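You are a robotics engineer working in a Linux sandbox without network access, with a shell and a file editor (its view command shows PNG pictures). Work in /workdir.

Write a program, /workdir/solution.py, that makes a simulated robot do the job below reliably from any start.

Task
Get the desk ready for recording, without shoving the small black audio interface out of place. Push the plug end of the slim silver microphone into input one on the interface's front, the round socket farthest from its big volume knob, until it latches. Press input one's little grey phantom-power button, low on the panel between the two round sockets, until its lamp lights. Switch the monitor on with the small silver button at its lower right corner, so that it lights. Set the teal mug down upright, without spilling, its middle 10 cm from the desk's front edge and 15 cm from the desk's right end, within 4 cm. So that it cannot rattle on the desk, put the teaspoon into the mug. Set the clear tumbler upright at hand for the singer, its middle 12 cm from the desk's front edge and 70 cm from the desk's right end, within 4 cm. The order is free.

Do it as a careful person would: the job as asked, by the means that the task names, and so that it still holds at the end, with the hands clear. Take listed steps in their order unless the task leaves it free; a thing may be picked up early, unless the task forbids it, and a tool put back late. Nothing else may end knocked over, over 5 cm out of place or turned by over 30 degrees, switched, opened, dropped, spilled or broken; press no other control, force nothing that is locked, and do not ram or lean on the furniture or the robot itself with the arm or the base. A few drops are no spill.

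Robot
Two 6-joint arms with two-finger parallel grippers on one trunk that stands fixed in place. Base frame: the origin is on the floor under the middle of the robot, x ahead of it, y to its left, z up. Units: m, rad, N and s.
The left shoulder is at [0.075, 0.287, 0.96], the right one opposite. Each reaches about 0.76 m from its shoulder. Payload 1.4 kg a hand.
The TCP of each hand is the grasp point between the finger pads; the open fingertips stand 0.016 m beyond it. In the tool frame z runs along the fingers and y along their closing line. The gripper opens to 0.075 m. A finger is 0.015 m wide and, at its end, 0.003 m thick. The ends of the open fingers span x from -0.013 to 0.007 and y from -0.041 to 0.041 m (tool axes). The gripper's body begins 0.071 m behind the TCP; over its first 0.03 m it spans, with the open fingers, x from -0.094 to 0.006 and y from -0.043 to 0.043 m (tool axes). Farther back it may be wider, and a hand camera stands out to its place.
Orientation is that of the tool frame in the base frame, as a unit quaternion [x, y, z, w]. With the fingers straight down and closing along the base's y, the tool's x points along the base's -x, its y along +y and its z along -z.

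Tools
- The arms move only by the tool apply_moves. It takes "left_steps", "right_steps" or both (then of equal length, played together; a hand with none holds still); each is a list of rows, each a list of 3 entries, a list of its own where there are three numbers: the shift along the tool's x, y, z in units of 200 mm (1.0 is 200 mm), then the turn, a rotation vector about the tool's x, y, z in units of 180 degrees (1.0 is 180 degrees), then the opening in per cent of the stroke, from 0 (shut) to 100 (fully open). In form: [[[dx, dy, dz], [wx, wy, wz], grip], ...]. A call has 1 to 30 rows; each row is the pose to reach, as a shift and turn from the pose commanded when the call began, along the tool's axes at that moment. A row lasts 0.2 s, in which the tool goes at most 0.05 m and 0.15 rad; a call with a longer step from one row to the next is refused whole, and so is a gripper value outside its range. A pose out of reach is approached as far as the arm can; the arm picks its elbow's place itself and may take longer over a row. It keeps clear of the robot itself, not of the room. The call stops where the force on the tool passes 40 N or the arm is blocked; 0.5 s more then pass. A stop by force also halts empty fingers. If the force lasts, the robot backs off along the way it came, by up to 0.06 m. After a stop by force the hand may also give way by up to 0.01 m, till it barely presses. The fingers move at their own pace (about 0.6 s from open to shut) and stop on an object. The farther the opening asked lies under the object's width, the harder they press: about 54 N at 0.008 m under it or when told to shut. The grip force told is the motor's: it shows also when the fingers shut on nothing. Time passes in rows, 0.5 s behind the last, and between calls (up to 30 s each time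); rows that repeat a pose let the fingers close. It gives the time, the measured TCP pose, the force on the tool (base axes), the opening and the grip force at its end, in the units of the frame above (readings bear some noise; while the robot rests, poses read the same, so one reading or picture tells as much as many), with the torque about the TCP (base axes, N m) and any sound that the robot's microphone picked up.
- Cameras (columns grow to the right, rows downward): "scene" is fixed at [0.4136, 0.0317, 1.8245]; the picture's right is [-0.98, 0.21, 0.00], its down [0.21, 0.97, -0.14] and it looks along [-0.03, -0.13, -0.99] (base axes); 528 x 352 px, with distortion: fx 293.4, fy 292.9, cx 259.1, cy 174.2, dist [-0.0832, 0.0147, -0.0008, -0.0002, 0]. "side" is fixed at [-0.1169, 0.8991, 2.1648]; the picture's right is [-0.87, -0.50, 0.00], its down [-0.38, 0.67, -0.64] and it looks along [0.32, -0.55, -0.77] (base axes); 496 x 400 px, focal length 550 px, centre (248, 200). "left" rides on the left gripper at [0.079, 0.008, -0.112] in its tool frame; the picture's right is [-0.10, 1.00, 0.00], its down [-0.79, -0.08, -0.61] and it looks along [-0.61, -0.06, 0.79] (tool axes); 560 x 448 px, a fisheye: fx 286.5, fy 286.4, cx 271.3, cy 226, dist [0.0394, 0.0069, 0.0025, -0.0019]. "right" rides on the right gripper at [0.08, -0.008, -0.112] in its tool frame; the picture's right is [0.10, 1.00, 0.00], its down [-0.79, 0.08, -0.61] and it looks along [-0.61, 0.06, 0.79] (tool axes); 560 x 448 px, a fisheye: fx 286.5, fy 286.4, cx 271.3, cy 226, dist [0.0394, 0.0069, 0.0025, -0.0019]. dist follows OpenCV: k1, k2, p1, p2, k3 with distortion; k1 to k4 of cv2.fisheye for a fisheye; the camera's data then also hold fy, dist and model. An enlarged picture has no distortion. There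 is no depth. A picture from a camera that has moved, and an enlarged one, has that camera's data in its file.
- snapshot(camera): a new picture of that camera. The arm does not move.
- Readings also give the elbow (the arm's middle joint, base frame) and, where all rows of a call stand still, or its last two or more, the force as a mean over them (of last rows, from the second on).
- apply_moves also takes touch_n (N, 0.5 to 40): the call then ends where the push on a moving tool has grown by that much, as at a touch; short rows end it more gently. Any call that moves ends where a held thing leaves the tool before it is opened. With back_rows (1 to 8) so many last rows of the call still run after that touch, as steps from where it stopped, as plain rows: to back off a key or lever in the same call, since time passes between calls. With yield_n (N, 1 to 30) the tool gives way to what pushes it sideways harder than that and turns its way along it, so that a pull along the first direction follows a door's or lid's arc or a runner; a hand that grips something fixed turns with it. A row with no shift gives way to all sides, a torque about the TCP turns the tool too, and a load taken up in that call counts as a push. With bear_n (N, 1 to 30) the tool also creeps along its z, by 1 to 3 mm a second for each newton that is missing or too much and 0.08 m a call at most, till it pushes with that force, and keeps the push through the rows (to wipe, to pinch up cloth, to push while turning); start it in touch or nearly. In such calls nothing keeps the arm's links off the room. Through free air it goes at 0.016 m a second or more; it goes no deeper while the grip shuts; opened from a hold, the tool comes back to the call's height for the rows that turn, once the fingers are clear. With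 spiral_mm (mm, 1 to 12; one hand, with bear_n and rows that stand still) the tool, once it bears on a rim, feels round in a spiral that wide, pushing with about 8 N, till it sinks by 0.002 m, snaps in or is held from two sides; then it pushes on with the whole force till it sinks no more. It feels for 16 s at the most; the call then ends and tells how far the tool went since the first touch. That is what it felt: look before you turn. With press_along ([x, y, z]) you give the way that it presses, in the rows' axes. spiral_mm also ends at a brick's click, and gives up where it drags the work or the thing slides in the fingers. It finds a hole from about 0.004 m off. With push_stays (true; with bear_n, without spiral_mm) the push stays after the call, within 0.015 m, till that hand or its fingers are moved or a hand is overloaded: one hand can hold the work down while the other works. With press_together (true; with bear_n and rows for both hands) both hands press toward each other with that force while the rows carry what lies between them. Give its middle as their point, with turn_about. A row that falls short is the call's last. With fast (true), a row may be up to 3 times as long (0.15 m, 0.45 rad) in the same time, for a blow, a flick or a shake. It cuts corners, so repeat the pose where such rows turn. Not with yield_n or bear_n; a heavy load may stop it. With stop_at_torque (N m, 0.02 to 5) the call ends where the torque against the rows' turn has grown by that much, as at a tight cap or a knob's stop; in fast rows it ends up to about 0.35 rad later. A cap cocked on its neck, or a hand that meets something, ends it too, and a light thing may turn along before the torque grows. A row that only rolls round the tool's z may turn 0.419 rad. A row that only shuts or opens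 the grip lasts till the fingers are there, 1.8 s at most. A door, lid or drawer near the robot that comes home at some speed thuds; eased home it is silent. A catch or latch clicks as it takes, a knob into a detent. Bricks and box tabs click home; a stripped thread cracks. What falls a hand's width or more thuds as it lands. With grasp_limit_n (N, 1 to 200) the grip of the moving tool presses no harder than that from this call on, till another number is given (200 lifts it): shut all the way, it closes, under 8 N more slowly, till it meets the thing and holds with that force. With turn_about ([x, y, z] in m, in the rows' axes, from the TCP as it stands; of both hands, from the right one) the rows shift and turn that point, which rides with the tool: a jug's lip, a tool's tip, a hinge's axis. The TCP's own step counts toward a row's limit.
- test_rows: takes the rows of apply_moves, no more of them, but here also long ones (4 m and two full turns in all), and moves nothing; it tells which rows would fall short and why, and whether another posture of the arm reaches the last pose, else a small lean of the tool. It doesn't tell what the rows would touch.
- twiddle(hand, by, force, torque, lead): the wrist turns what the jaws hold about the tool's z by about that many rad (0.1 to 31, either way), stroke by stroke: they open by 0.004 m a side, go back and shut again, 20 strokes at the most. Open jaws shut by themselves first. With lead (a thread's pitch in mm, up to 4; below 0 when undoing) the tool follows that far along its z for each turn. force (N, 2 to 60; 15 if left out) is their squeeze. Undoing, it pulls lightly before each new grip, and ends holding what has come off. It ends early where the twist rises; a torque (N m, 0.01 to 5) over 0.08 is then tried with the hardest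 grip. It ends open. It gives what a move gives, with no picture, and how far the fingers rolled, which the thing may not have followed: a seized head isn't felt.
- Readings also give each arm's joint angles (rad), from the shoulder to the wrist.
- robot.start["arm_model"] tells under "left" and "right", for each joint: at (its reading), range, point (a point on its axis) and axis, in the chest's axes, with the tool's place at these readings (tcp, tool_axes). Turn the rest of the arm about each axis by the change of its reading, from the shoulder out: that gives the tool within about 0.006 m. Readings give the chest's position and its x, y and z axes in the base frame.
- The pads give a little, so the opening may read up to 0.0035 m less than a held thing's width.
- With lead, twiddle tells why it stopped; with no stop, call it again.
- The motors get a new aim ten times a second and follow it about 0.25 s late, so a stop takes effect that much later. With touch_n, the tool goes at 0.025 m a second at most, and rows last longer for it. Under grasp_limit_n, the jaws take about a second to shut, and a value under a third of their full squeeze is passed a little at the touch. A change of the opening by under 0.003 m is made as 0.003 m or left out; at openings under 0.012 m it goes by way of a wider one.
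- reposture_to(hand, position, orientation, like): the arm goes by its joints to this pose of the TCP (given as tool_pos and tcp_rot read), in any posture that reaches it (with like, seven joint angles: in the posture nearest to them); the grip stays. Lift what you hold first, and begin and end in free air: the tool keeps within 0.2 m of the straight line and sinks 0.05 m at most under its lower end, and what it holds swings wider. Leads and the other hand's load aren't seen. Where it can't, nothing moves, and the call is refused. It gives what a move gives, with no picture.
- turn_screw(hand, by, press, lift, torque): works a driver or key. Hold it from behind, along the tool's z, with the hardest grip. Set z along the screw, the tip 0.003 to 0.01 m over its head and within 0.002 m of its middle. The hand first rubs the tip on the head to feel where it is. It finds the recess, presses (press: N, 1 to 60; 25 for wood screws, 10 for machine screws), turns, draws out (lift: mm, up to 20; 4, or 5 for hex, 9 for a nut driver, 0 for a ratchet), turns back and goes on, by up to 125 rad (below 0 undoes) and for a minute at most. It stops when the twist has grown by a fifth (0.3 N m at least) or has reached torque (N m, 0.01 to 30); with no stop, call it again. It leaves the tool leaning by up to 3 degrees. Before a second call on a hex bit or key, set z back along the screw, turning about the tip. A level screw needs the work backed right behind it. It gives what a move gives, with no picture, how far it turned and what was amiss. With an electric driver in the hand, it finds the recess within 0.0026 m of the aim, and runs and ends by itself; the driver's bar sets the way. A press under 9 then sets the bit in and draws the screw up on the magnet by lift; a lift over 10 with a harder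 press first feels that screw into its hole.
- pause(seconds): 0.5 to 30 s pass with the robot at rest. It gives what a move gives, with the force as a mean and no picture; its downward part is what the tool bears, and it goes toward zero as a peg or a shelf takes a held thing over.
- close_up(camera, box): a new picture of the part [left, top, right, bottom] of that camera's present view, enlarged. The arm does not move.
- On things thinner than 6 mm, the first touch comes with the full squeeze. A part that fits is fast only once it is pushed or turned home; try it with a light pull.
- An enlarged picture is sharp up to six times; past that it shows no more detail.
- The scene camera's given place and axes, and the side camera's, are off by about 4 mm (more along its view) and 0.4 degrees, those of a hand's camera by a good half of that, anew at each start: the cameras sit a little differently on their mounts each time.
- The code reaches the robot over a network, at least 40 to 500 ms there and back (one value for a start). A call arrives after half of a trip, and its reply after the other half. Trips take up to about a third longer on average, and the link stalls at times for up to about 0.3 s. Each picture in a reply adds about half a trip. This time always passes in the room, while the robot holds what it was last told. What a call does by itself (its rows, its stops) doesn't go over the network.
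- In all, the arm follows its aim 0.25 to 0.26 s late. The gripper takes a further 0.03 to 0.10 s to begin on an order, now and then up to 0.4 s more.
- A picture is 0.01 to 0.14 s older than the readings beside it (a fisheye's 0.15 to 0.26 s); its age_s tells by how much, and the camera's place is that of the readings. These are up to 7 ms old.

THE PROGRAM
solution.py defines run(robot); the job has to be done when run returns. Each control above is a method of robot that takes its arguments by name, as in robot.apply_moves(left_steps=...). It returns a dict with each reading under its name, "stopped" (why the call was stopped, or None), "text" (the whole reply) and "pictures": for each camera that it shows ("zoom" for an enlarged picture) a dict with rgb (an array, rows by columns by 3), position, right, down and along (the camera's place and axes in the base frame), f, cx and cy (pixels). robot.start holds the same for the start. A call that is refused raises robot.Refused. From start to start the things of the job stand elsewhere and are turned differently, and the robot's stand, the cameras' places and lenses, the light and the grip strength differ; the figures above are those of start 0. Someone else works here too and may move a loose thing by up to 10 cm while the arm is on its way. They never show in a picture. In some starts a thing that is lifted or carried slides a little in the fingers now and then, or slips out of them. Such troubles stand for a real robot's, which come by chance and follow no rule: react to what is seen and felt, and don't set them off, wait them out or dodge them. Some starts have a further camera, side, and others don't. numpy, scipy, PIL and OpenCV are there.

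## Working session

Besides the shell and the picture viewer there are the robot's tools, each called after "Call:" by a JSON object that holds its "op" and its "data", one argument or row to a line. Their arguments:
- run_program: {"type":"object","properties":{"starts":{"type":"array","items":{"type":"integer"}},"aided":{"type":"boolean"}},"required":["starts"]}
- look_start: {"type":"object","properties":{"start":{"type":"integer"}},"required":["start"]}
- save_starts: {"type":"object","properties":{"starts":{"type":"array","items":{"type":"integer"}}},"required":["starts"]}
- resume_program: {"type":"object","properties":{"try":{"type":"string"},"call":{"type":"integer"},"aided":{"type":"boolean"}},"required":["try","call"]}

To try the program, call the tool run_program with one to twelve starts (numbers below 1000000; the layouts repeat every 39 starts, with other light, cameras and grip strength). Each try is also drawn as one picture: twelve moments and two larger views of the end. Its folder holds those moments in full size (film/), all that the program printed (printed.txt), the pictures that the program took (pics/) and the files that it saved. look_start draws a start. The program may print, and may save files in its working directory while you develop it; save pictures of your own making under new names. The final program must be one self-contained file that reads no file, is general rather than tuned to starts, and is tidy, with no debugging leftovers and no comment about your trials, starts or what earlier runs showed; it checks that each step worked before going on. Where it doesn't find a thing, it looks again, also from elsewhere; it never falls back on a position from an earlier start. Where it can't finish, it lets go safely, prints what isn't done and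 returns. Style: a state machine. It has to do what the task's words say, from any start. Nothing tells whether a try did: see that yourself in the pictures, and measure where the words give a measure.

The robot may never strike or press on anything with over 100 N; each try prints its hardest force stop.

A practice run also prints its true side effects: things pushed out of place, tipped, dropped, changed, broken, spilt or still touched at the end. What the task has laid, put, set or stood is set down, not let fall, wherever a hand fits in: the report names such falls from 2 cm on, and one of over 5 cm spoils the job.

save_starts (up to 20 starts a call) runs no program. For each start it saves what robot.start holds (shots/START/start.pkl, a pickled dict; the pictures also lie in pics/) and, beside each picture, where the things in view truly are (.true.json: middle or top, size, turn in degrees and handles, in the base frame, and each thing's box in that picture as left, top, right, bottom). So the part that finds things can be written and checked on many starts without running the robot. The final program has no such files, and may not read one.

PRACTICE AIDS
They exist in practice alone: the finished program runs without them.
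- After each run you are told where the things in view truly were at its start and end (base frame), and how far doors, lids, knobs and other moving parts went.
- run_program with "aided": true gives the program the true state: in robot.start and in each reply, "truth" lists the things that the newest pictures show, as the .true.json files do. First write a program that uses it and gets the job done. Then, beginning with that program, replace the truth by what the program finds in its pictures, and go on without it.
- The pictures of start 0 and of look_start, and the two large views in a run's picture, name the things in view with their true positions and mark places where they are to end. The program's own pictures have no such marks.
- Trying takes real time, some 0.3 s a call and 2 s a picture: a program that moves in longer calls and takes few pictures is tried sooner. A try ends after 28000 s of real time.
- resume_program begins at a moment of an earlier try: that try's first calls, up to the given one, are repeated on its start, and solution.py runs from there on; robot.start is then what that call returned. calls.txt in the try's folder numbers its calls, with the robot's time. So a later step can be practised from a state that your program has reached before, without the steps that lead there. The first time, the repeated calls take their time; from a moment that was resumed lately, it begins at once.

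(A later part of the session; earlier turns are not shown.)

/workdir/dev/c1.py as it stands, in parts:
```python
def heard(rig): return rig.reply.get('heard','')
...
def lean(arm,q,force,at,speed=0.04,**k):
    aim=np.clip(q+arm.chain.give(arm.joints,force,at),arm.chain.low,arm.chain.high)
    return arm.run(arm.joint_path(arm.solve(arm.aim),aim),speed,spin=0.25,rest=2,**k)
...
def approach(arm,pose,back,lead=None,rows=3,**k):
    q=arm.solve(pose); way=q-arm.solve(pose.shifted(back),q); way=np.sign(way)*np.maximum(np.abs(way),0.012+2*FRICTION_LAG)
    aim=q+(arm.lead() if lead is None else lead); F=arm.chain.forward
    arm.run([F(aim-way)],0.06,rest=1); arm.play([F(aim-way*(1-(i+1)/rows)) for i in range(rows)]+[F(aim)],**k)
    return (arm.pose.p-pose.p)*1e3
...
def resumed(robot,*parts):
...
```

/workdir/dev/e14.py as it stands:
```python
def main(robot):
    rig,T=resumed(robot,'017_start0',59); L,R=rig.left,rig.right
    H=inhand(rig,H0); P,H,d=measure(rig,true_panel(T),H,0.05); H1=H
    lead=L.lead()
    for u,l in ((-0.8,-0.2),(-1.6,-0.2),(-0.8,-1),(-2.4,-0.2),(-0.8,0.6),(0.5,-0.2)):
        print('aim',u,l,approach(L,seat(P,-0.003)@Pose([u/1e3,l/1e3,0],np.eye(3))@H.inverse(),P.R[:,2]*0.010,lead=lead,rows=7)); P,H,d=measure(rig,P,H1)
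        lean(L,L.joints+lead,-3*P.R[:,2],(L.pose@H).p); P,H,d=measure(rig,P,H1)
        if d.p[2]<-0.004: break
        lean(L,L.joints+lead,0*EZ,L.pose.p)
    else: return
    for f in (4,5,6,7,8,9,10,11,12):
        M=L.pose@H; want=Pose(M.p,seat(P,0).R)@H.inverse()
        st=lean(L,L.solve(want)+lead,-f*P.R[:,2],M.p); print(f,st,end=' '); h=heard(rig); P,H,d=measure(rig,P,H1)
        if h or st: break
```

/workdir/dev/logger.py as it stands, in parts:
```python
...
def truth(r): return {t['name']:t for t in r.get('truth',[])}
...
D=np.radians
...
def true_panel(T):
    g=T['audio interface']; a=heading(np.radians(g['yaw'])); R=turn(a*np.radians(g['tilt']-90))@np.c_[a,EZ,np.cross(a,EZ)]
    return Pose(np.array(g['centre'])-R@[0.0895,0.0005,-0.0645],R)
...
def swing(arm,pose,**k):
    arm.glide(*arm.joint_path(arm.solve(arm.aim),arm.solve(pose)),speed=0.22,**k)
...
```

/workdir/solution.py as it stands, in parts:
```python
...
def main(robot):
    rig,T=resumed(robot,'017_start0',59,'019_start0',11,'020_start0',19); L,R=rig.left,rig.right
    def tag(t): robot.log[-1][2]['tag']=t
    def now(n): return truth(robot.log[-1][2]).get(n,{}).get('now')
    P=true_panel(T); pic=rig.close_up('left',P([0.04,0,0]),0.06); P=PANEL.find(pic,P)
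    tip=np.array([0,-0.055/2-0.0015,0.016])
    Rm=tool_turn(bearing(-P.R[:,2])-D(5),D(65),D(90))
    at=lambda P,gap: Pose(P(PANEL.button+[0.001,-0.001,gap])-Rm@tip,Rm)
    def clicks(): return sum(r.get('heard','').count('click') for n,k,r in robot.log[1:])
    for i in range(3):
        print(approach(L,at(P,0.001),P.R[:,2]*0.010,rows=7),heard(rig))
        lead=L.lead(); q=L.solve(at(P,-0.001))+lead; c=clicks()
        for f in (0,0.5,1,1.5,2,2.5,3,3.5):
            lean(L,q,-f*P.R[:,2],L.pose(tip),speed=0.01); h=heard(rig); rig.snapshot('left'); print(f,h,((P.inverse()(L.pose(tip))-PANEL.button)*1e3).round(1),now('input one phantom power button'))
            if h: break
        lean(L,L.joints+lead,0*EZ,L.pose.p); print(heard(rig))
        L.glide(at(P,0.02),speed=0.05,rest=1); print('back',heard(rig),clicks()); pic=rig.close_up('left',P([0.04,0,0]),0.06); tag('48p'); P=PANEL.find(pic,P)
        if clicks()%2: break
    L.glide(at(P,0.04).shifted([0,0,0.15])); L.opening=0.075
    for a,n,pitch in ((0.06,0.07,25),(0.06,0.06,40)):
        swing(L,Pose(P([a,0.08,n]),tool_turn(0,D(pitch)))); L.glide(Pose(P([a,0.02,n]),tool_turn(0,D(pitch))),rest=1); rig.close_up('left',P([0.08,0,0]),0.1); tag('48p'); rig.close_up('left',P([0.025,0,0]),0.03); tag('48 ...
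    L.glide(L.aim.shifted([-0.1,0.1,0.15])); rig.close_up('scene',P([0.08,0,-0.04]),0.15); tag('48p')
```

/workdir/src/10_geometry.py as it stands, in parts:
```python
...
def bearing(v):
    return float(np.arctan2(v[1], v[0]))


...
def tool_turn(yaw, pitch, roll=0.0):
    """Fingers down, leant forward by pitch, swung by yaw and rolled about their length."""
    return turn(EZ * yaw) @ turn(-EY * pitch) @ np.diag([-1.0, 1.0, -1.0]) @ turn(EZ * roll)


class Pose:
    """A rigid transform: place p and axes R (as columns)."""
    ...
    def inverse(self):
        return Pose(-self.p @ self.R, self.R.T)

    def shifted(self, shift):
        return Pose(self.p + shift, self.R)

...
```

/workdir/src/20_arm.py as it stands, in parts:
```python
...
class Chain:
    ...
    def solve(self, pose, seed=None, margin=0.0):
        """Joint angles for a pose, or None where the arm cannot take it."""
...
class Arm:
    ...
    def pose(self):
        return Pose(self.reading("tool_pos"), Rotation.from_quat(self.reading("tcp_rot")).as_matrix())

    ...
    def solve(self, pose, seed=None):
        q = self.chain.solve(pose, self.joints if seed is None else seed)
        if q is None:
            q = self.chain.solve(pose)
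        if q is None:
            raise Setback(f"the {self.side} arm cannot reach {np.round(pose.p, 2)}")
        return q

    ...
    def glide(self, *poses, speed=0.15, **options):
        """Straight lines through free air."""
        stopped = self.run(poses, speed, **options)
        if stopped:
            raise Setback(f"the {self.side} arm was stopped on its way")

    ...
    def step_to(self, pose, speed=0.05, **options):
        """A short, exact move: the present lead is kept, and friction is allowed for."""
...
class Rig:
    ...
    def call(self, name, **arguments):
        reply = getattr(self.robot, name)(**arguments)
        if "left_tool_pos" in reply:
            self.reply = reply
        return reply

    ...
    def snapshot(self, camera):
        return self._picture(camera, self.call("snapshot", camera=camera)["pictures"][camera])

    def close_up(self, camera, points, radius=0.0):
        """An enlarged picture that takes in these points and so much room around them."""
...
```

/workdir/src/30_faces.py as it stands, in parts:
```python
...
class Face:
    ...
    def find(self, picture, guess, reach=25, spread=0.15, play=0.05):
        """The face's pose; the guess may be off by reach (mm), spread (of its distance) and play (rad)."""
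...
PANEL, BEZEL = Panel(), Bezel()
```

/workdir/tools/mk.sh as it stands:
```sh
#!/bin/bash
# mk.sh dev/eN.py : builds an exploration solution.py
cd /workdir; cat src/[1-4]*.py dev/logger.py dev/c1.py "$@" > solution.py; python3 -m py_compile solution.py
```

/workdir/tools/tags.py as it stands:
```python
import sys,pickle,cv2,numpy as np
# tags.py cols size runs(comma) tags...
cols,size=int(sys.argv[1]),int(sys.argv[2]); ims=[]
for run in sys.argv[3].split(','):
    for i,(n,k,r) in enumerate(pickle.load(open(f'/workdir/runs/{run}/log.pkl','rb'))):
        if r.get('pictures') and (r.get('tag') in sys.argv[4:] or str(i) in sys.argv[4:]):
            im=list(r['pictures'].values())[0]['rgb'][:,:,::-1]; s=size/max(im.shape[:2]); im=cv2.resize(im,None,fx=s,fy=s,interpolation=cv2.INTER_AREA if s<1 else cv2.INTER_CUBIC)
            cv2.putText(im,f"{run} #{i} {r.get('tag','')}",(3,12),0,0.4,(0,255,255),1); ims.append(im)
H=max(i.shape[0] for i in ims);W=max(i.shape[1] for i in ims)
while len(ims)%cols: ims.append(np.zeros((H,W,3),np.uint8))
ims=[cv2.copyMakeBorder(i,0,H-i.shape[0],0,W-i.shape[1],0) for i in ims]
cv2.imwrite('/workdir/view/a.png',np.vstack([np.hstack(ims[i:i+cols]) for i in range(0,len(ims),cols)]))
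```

View /workdir/view/a.png

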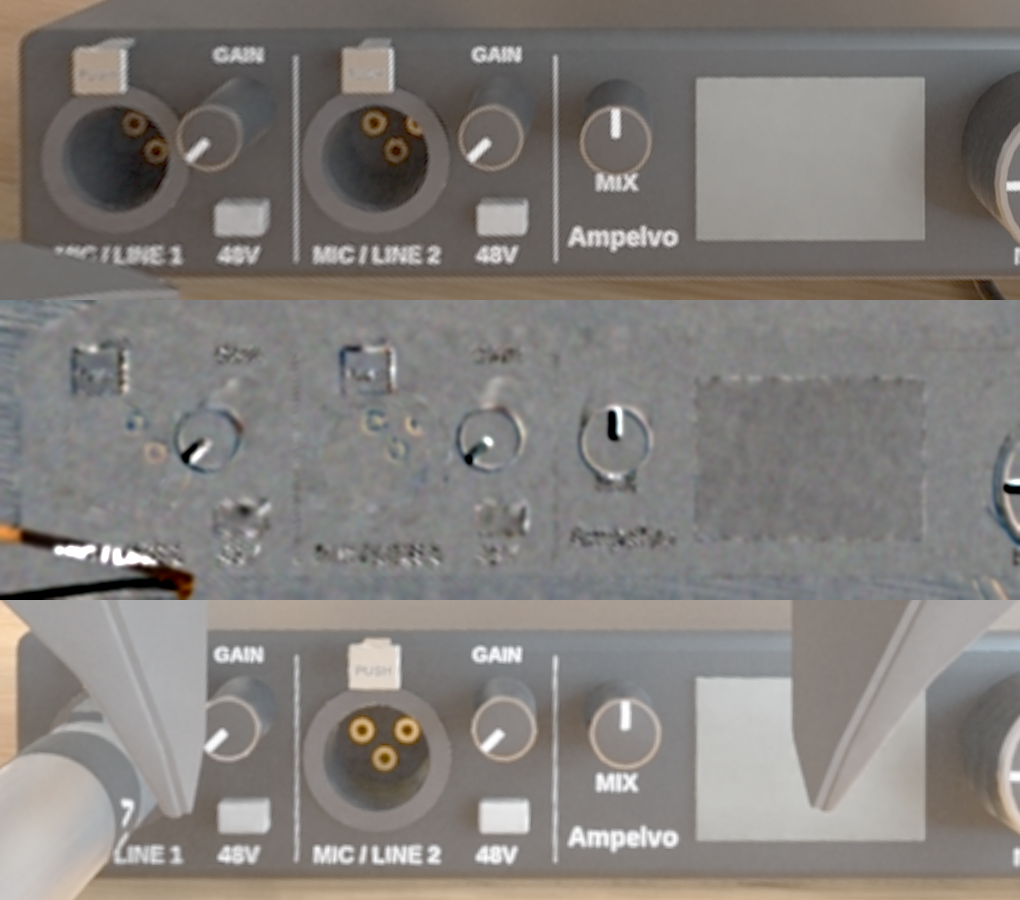

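```bash
cd /workdir && cat > dev/e15.py <<'E'
PRESSES=((0,),(0.043,))
def main(robot):
    rig,T=resumed(robot,'017_start0',59,'019_start0',11,'020_start0',19); L,R=rig.left,rig.right
    def tag(t): robot.log[-1][2]['tag']=t
    def now(): return [truth(robot.log[-1][2]).get(f'input {n} phantom power button',{}).get('now') for n in('one','two')]
    P=true_panel(T); pic=rig.close_up('left',P([0.04,0,0]),0.06); P=PANEL.find(pic,P)
    tip=np.array([0,-0.055/2-0.0015,0.016])
    Rm=tool_turn(bearing(-P.R[:,2])-D(5),D(65),D(90))
    for j,group in enumerate(PRESSES):
      for a in group:
        at=lambda P,gap: Pose(P(PANEL.button+[0.001+a,-0.001,gap])-Rm@tip,Rm)
        if j:
            L.opening=0.055; swing(L,at(P,0.04).shifted([0,-0.01,0.11])); L.glide(at(P,0.04).shifted([0,-0.005,0.04]),rest=1)
            for gap in (0.025,0.012):
                pic=rig.close_up('left',P([0.04,0,0]),0.06); P=PANEL.find(pic,P); L.step_to(at(P,gap).shifted([0,0,gap/3]),rest=1)
        print(approach(L,at(P,0.002),P.R[:,2]*0.010,rows=7),heard(rig))
        lead=L.lead(); q=L.solve(at(P,-0.001))+lead
        for f in (0,0.5,1,1.5,2,2.5,3,3.5):
            lean(L,q,-f*P.R[:,2],L.pose(tip),speed=0.01); h=heard(rig); rig.snapshot('left'); print(f,h,((P.inverse()(L.pose(tip))-PANEL.button)*1e3).round(1),now())
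            if h: break
        rig.call('pause',seconds=2); print('pause',heard(rig))
        L.glide(L.aim.shifted(P.R[:,2]*0.03),speed=0.05,rest=1); print('back',heard(rig))
        L.glide(at(P,0.04).shifted([0,0,0.15])); L.opening=0.075
      swing(L,Pose(P([0.05,0.08,0.07]),tool_turn(0,D(30)))); L.glide(Pose(P([0.05,0.03,0.07]),tool_turn(0,D(30))),rest=1); rig.close_up('left',P([0.08,0,0]),0.1); tag('48p'); rig.close_up('left',P([0.04,0,0]),0.045); tag('48p')
      L.glide(L.aim.shifted([0,0,0.1]))
E
tools/mk.sh dev/e15.py
```

```text
(no output)
```

Call:
{"op": "resume_program", "data": {
  "try": "020_start0",
  "call": 89,
  "aided": true
}}

```text
start 0: the program ran to its end; ended at 200 s after 35 calls; force stops 0; side effects: none; picture: runs/022_start0/film.png
truly, at the start (base frame, m): audio interface middle [0.555, -0.057, 0.761], turned -84.0 degrees; mug middle [0.394, -0.339, 0.775], turned 103.0 degrees; desk front top [0.385, 0.25, 0.728], turned -90.0 degrees; teaspoon middle [0.336, -0.147, 0.735], turned 14.0 degrees; tumbler middle [0.449, 0.307, 0.774], turned -91.0 degrees; condenser microphone middle [0.332, 0.2, 0.738], turned -90.0 degrees; input one gain knob middle [0.48, 0.003, 0.78], turned to 0.0 degrees (shut 0.0, open 270.0); input two gain knob middle [0.484, -0.04, 0.781], turned to 0.0 degrees (shut 0.0, open 270.0); monitor mix knob middle [0.487, -0.059, 0.78], turned to 135.0 degrees (shut 0.0, open 270.0); main volume knob middle [0.492, -0.129, 0.776], turned to 45.0 degrees (shut 0.0, open 270.0); memory card middle [0.546, 0.182, 0.729], turned -78.0 degrees; headphone volume knob middle [0.497, -0.158, 0.783], turned to 0.0 degrees (shut 0.0, open 270.0); headphone plug middle [0.502, -0.158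, 0.755], turned -84.0 degrees
truly, at the end (base frame, m): audio interface middle [0.554, -0.041, 0.751], turned -92.0 degrees; input one phantom power button middle [0.489, 0.028, 0.741], slid to -0.0 (shut 0.0, open 0.002); monitor power button middle [0.721, 0.135, 0.868], slid to -0.0 (shut 0.0, open 0.002); mug middle [0.394, -0.339, 0.775], turned 103.0 degrees; desk front top [0.385, 0.25, 0.728], turned -90.0 degrees; teaspoon middle [0.336, -0.147, 0.735], turned 14.0 degrees; tumbler middle [0.449, 0.307, 0.774], turned -91.0 degrees; input two release tab middle [0.485, 0.006, 0.767], turned to -0.0 degrees (shut 0.0, open 30.0); input two gain knob middle [0.483, -0.015, 0.759], turned to 0.0 degrees (shut 0.0, open 270.0); condenser microphone middle [0.422, 0.051, 0.751], turned -92.0 degrees; input one gain knob middle [0.485, 0.028, 0.759], turned to 0.0 degrees (shut 0.0, open 270.0); input one release tab middle [0.486, 0.049, 0.766], turned to -0.0 degrees (shut 0.0, open 30.0); monitor mix knob middle [0.483, -0.034, 0.759], turned to 135.0 degrees (shut 0.0, open 270.0); input two phantom power button middle [0.488, -0.015, 0.742], slid to -0.0 (shut 0.0, open 0.002); main volume knob middle [0.48, -0.105, 0.754], turned to 45.0 degrees (shut 0.0, open 270.0); headphone volume knob middle [0.48, -0.134, 0.761], turned to 0.0 degrees (shut 0.0, open 270.0)
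truly, parts that move: input one gain knob turns from 0 (shut) to 270 (open) degrees: 0 at the start, 0 to 0 on the way, 0 at the end; input two gain knob turns from 0 (shut) to 270 (open) degrees: 0 at the start, 0 to 0 on the way, 0 at the end; monitor mix knob turns from 0 (shut) to 270 (open) degrees: 135 at the start, 135 to 135 on the way, 135 at the end; main volume knob turns from 0 (shut) to 270 (open) degrees: 45 at the start, 45 to 45 on the way, 45 at the end; headphone volume knob turns from 0 (shut) to 270 (open) degrees: 0 at the start, 0 to 0 on the way, 0 at the end; monitor power button slides from 0 (shut) to 2 (open) mm: -0 at the start, -0 to -0 on the way, -0 at the end; input two release tab turns from 0 (shut) to 30 (open) degrees: -0 at the start, -0 to -0 on the way, -0 at the end; input one release tab turns from 0 (shut) to 30 (open) degrees: -0 at the start, -0 to -0 on the way, -0 at the end
[-1.1398 -0.3738 -0.2118] 
0  [ 0.7 -1.7  0.5] [0.0003, -0.0]
0.5 click [ 0.9 -1.7 -0.6] [0.0009, -0.0]
pause 
back 
[ 0.613  -1.8481  1.8776] 
0  [45.5 -0.9  0.6] [-0.0, 0.0003]
0.5 click [45.6 -1.1 -0.3] [-0.0, 0.0011]
pause 
back
```

```bash
cd /workdir && python3 tools/tags.py 4 370 022_start0 48p
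```

```text
(no output)
```

View /workdir/view/a.png

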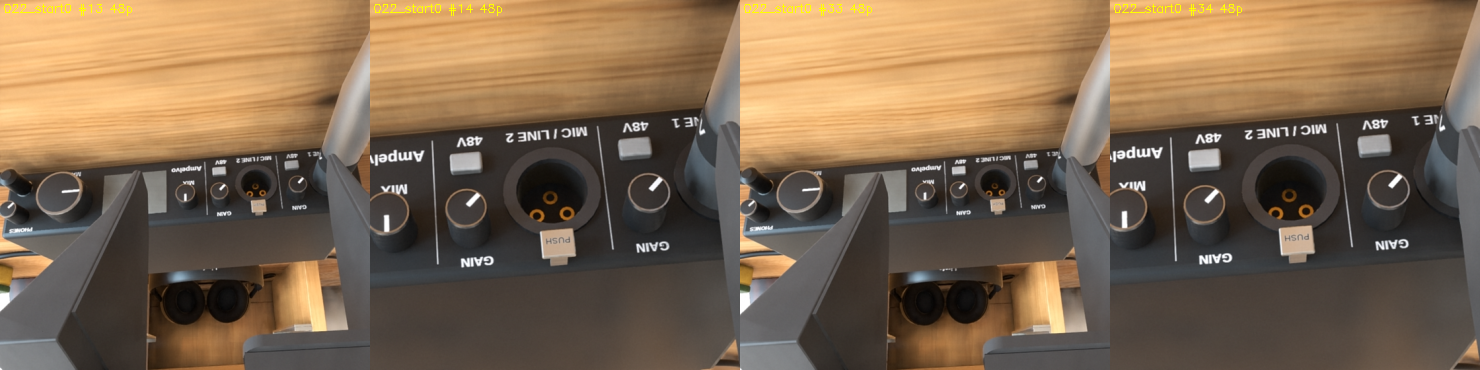

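```bash
cd /workdir && sed -i 's/^PRESSES=.*/PRESSES=((0,),(0.043,))/; s/            if h: break/            if f>=2.5: break/; s/seconds=2/seconds=6/' dev/e15.py && tools/mk.sh dev/e15.py; grep -h "side effects" -r runs/*/ --include=*.txt | head
```

```text
(no output)
```

Call:
{"op": "resume_program", "data": {
  "try": "020_start0",
  "call": 89,
  "aided": true
}}

```text
start 0: the program ran to its end; ended at 224 s after 51 calls; force stops 0; side effects: none; picture: runs/023_start0/film.png
truly, at the start (base frame, m): audio interface middle [0.555, -0.057, 0.761], turned -84.0 degrees; mug middle [0.394, -0.339, 0.775], turned 103.0 degrees; desk front top [0.385, 0.25, 0.728], turned -90.0 degrees; teaspoon middle [0.336, -0.147, 0.735], turned 14.0 degrees; tumbler middle [0.449, 0.307, 0.774], turned -91.0 degrees; condenser microphone middle [0.332, 0.2, 0.738], turned -90.0 degrees; input one gain knob middle [0.48, 0.003, 0.78], turned to 0.0 degrees (shut 0.0, open 270.0); input two gain knob middle [0.484, -0.04, 0.781], turned to 0.0 degrees (shut 0.0, open 270.0); monitor mix knob middle [0.487, -0.059, 0.78], turned to 135.0 degrees (shut 0.0, open 270.0); main volume knob middle [0.492, -0.129, 0.776], turned to 45.0 degrees (shut 0.0, open 270.0); memory card middle [0.546, 0.182, 0.729], turned -78.0 degrees; headphone volume knob middle [0.497, -0.158, 0.783], turned to 0.0 degrees (shut 0.0, open 270.0); headphone plug middle [0.502, -0.158, 0.755], turned -84.0 degrees
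truly, at the end (base frame, m): audio interface middle [0.554, -0.041, 0.751], turned -92.0 degrees; input one phantom power button middle [0.491, 0.028, 0.741], slid to -0.0 (shut 0.0, open 0.002); monitor power button middle [0.721, 0.135, 0.868], slid to -0.0 (shut 0.0, open 0.002); mug middle [0.394, -0.339, 0.775], turned 103.0 degrees; desk front top [0.385, 0.25, 0.728], turned -90.0 degrees; teaspoon middle [0.336, -0.147, 0.735], turned 14.0 degrees; tumbler middle [0.449, 0.307, 0.774], turned -91.0 degrees; input two release tab middle [0.486, 0.006, 0.767], turned to -0.0 degrees (shut 0.0, open 30.0); input two gain knob middle [0.484, -0.015, 0.759], turned to 0.0 degrees (shut 0.0, open 270.0); condenser microphone middle [0.424, 0.051, 0.751], turned -92.0 degrees; input one gain knob middle [0.486, 0.028, 0.759], turned to 0.0 degrees (shut 0.0, open 270.0); input one release tab middle [0.487, 0.049, 0.766], turned to -0.0 degrees (shut 0.0, open 30.0); monitor mix knob middle [0.484, -0.034, 0.759], turned to 135.0 degrees (shut 0.0, open 270.0); input two phantom power button middle [0.489, -0.015, 0.742], slid to -0.0 (shut 0.0, open 0.002); main volume knob middle [0.481, -0.105, 0.754], turned to 45.0 degrees (shut 0.0, open 270.0); headphone volume knob middle [0.48, -0.134, 0.761], turned to 0.0 degrees (shut 0.0, open 270.0)
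truly, parts that move: input one gain knob turns from 0 (shut) to 270 (open) degrees: 0 at the start, 0 to 0 on the way, 0 at the end; input two gain knob turns from 0 (shut) to 270 (open) degrees: 0 at the start, 0 to 0 on the way, 0 at the end; monitor mix knob turns from 0 (shut) to 270 (open) degrees: 135 at the start, 135 to 135 on the way, 135 at the end; main volume knob turns from 0 (shut) to 270 (open) degrees: 45 at the start, 45 to 45 on the way, 45 at the end; headphone volume knob turns from 0 (shut) to 270 (open) degrees: 0 at the start, 0 to 0 on the way, 0 at the end; monitor power button slides from 0 (shut) to 2 (open) mm: -0 at the start, -0 to -0 on the way, -0 at the end; input two release tab turns from 0 (shut) to 30 (open) degrees: -0 at the start, -0 to -0 on the way, -0 at the end; input one release tab turns from 0 (shut) to 30 (open) degrees: -0 at the start, -0 to -0 on the way, -0 at the end
[-0.6371  0.3188  0.1835] 
0  [ 1.4 -1.7  0.6] [0.0004, -0.0]
0.5 click [ 1.3 -1.7 -1.1] [0.0015, -0.0]
1  [ 1.3 -1.7 -1. ] [0.0015, -0.0]
1.5  [ 1.1 -1.6 -1.2] [0.0015, -0.0]
2  [ 0.9 -1.3 -1.8] [0.0015, -0.0]
2.5  [ 0.8 -1.3 -2. ] [0.0015, -0.0]
pause 
back 
[ 0.7506 -0.8564  0.8098] 
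0 click, click [44.8 -1.4  0.4] [-0.0, 0.0008]
0.5 click [44.5 -1.5 -0.6] [-0.0, 0.0015]
1  [44.5 -1.5 -0.8] [-0.0, 0.0015]
1.5  [44.5 -1.4 -0.9] [-0.0, 0.0015]
2  [44.3 -1.5 -1.3] [-0.0, 0.0015]
2.5  [44.3 -1.4 -1.4] [-0.0, 0.0015]
pause 
back
```

```bash
cd /workdir && python3 tools/tags.py 4 370 023_start0 48p
```

```text
(no output)
```

View /workdir/view/a.png

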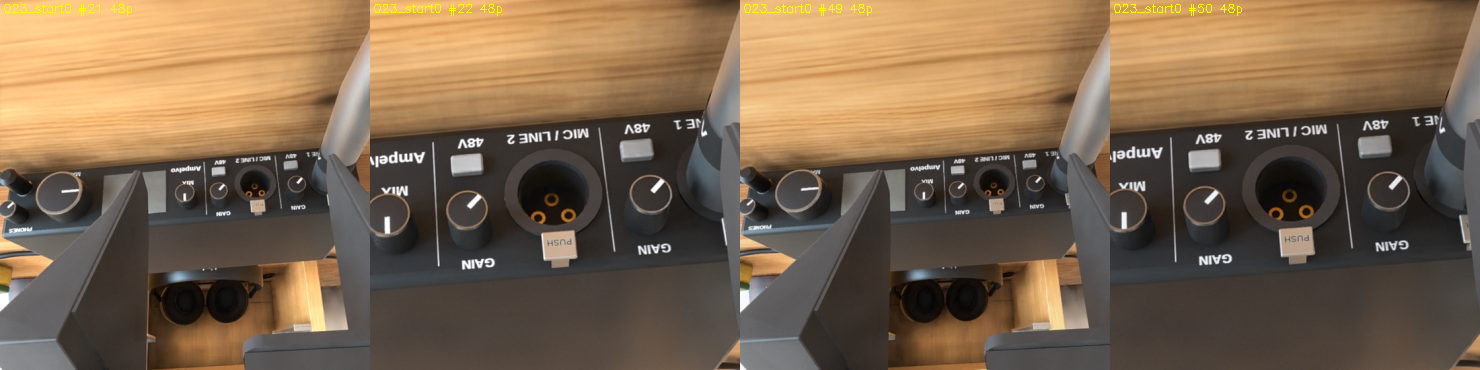

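```bash
cd /workdir && ls && wc -l src/* dev/*.py tools/*
```

```text
__pycache__
dev
pics
runs
shots
solution.py
src
start0
tools
view
   140 src/10_geometry.py
   202 src/20_arm.py
   175 src/30_faces.py
    38 src/32_fingers.py
   100 src/34_outlines.py
    23 dev/a2.py
    12 dev/a3.py
    16 dev/a4.py
    19 dev/aims.py
    86 dev/c1.py
   135 dev/core.py
    18 dev/e1.py
    42 dev/e10.py
    24 dev/e11.py
    47 dev/e12.py
    72 dev/e13.py
    14 dev/e14.py
    25 dev/e15.py
    23 dev/e2.py
    30 dev/e3.py
    37 dev/e4.py
    28 dev/e5.py
    19 dev/e6.py
    66 dev/e7.py
    35 dev/e8.py
    19 dev/e9.py
    40 dev/env.py
    18 dev/ft.py
    10 dev/ft2.py
    16 dev/ft3.py
    17 dev/jl.py
    21 dev/lay.py
    28 dev/logger.py
     7 dev/m1.py
    19 dev/mon.py
    11 dev/mt.py
    25 dev/pan0.py
    52 dev/pan1.py
    61 dev/pan2.py
    11 dev/pm.py
    14 dev/pt.py
    19 dev/reach.py
    17 dev/reach2.py
     8 dev/t.py
     6 tools/camsumm.py
     3 tools/mk.sh
    10 tools/mont.py
    15 tools/summ.py
    12 tools/tags.py
  1885 total
```

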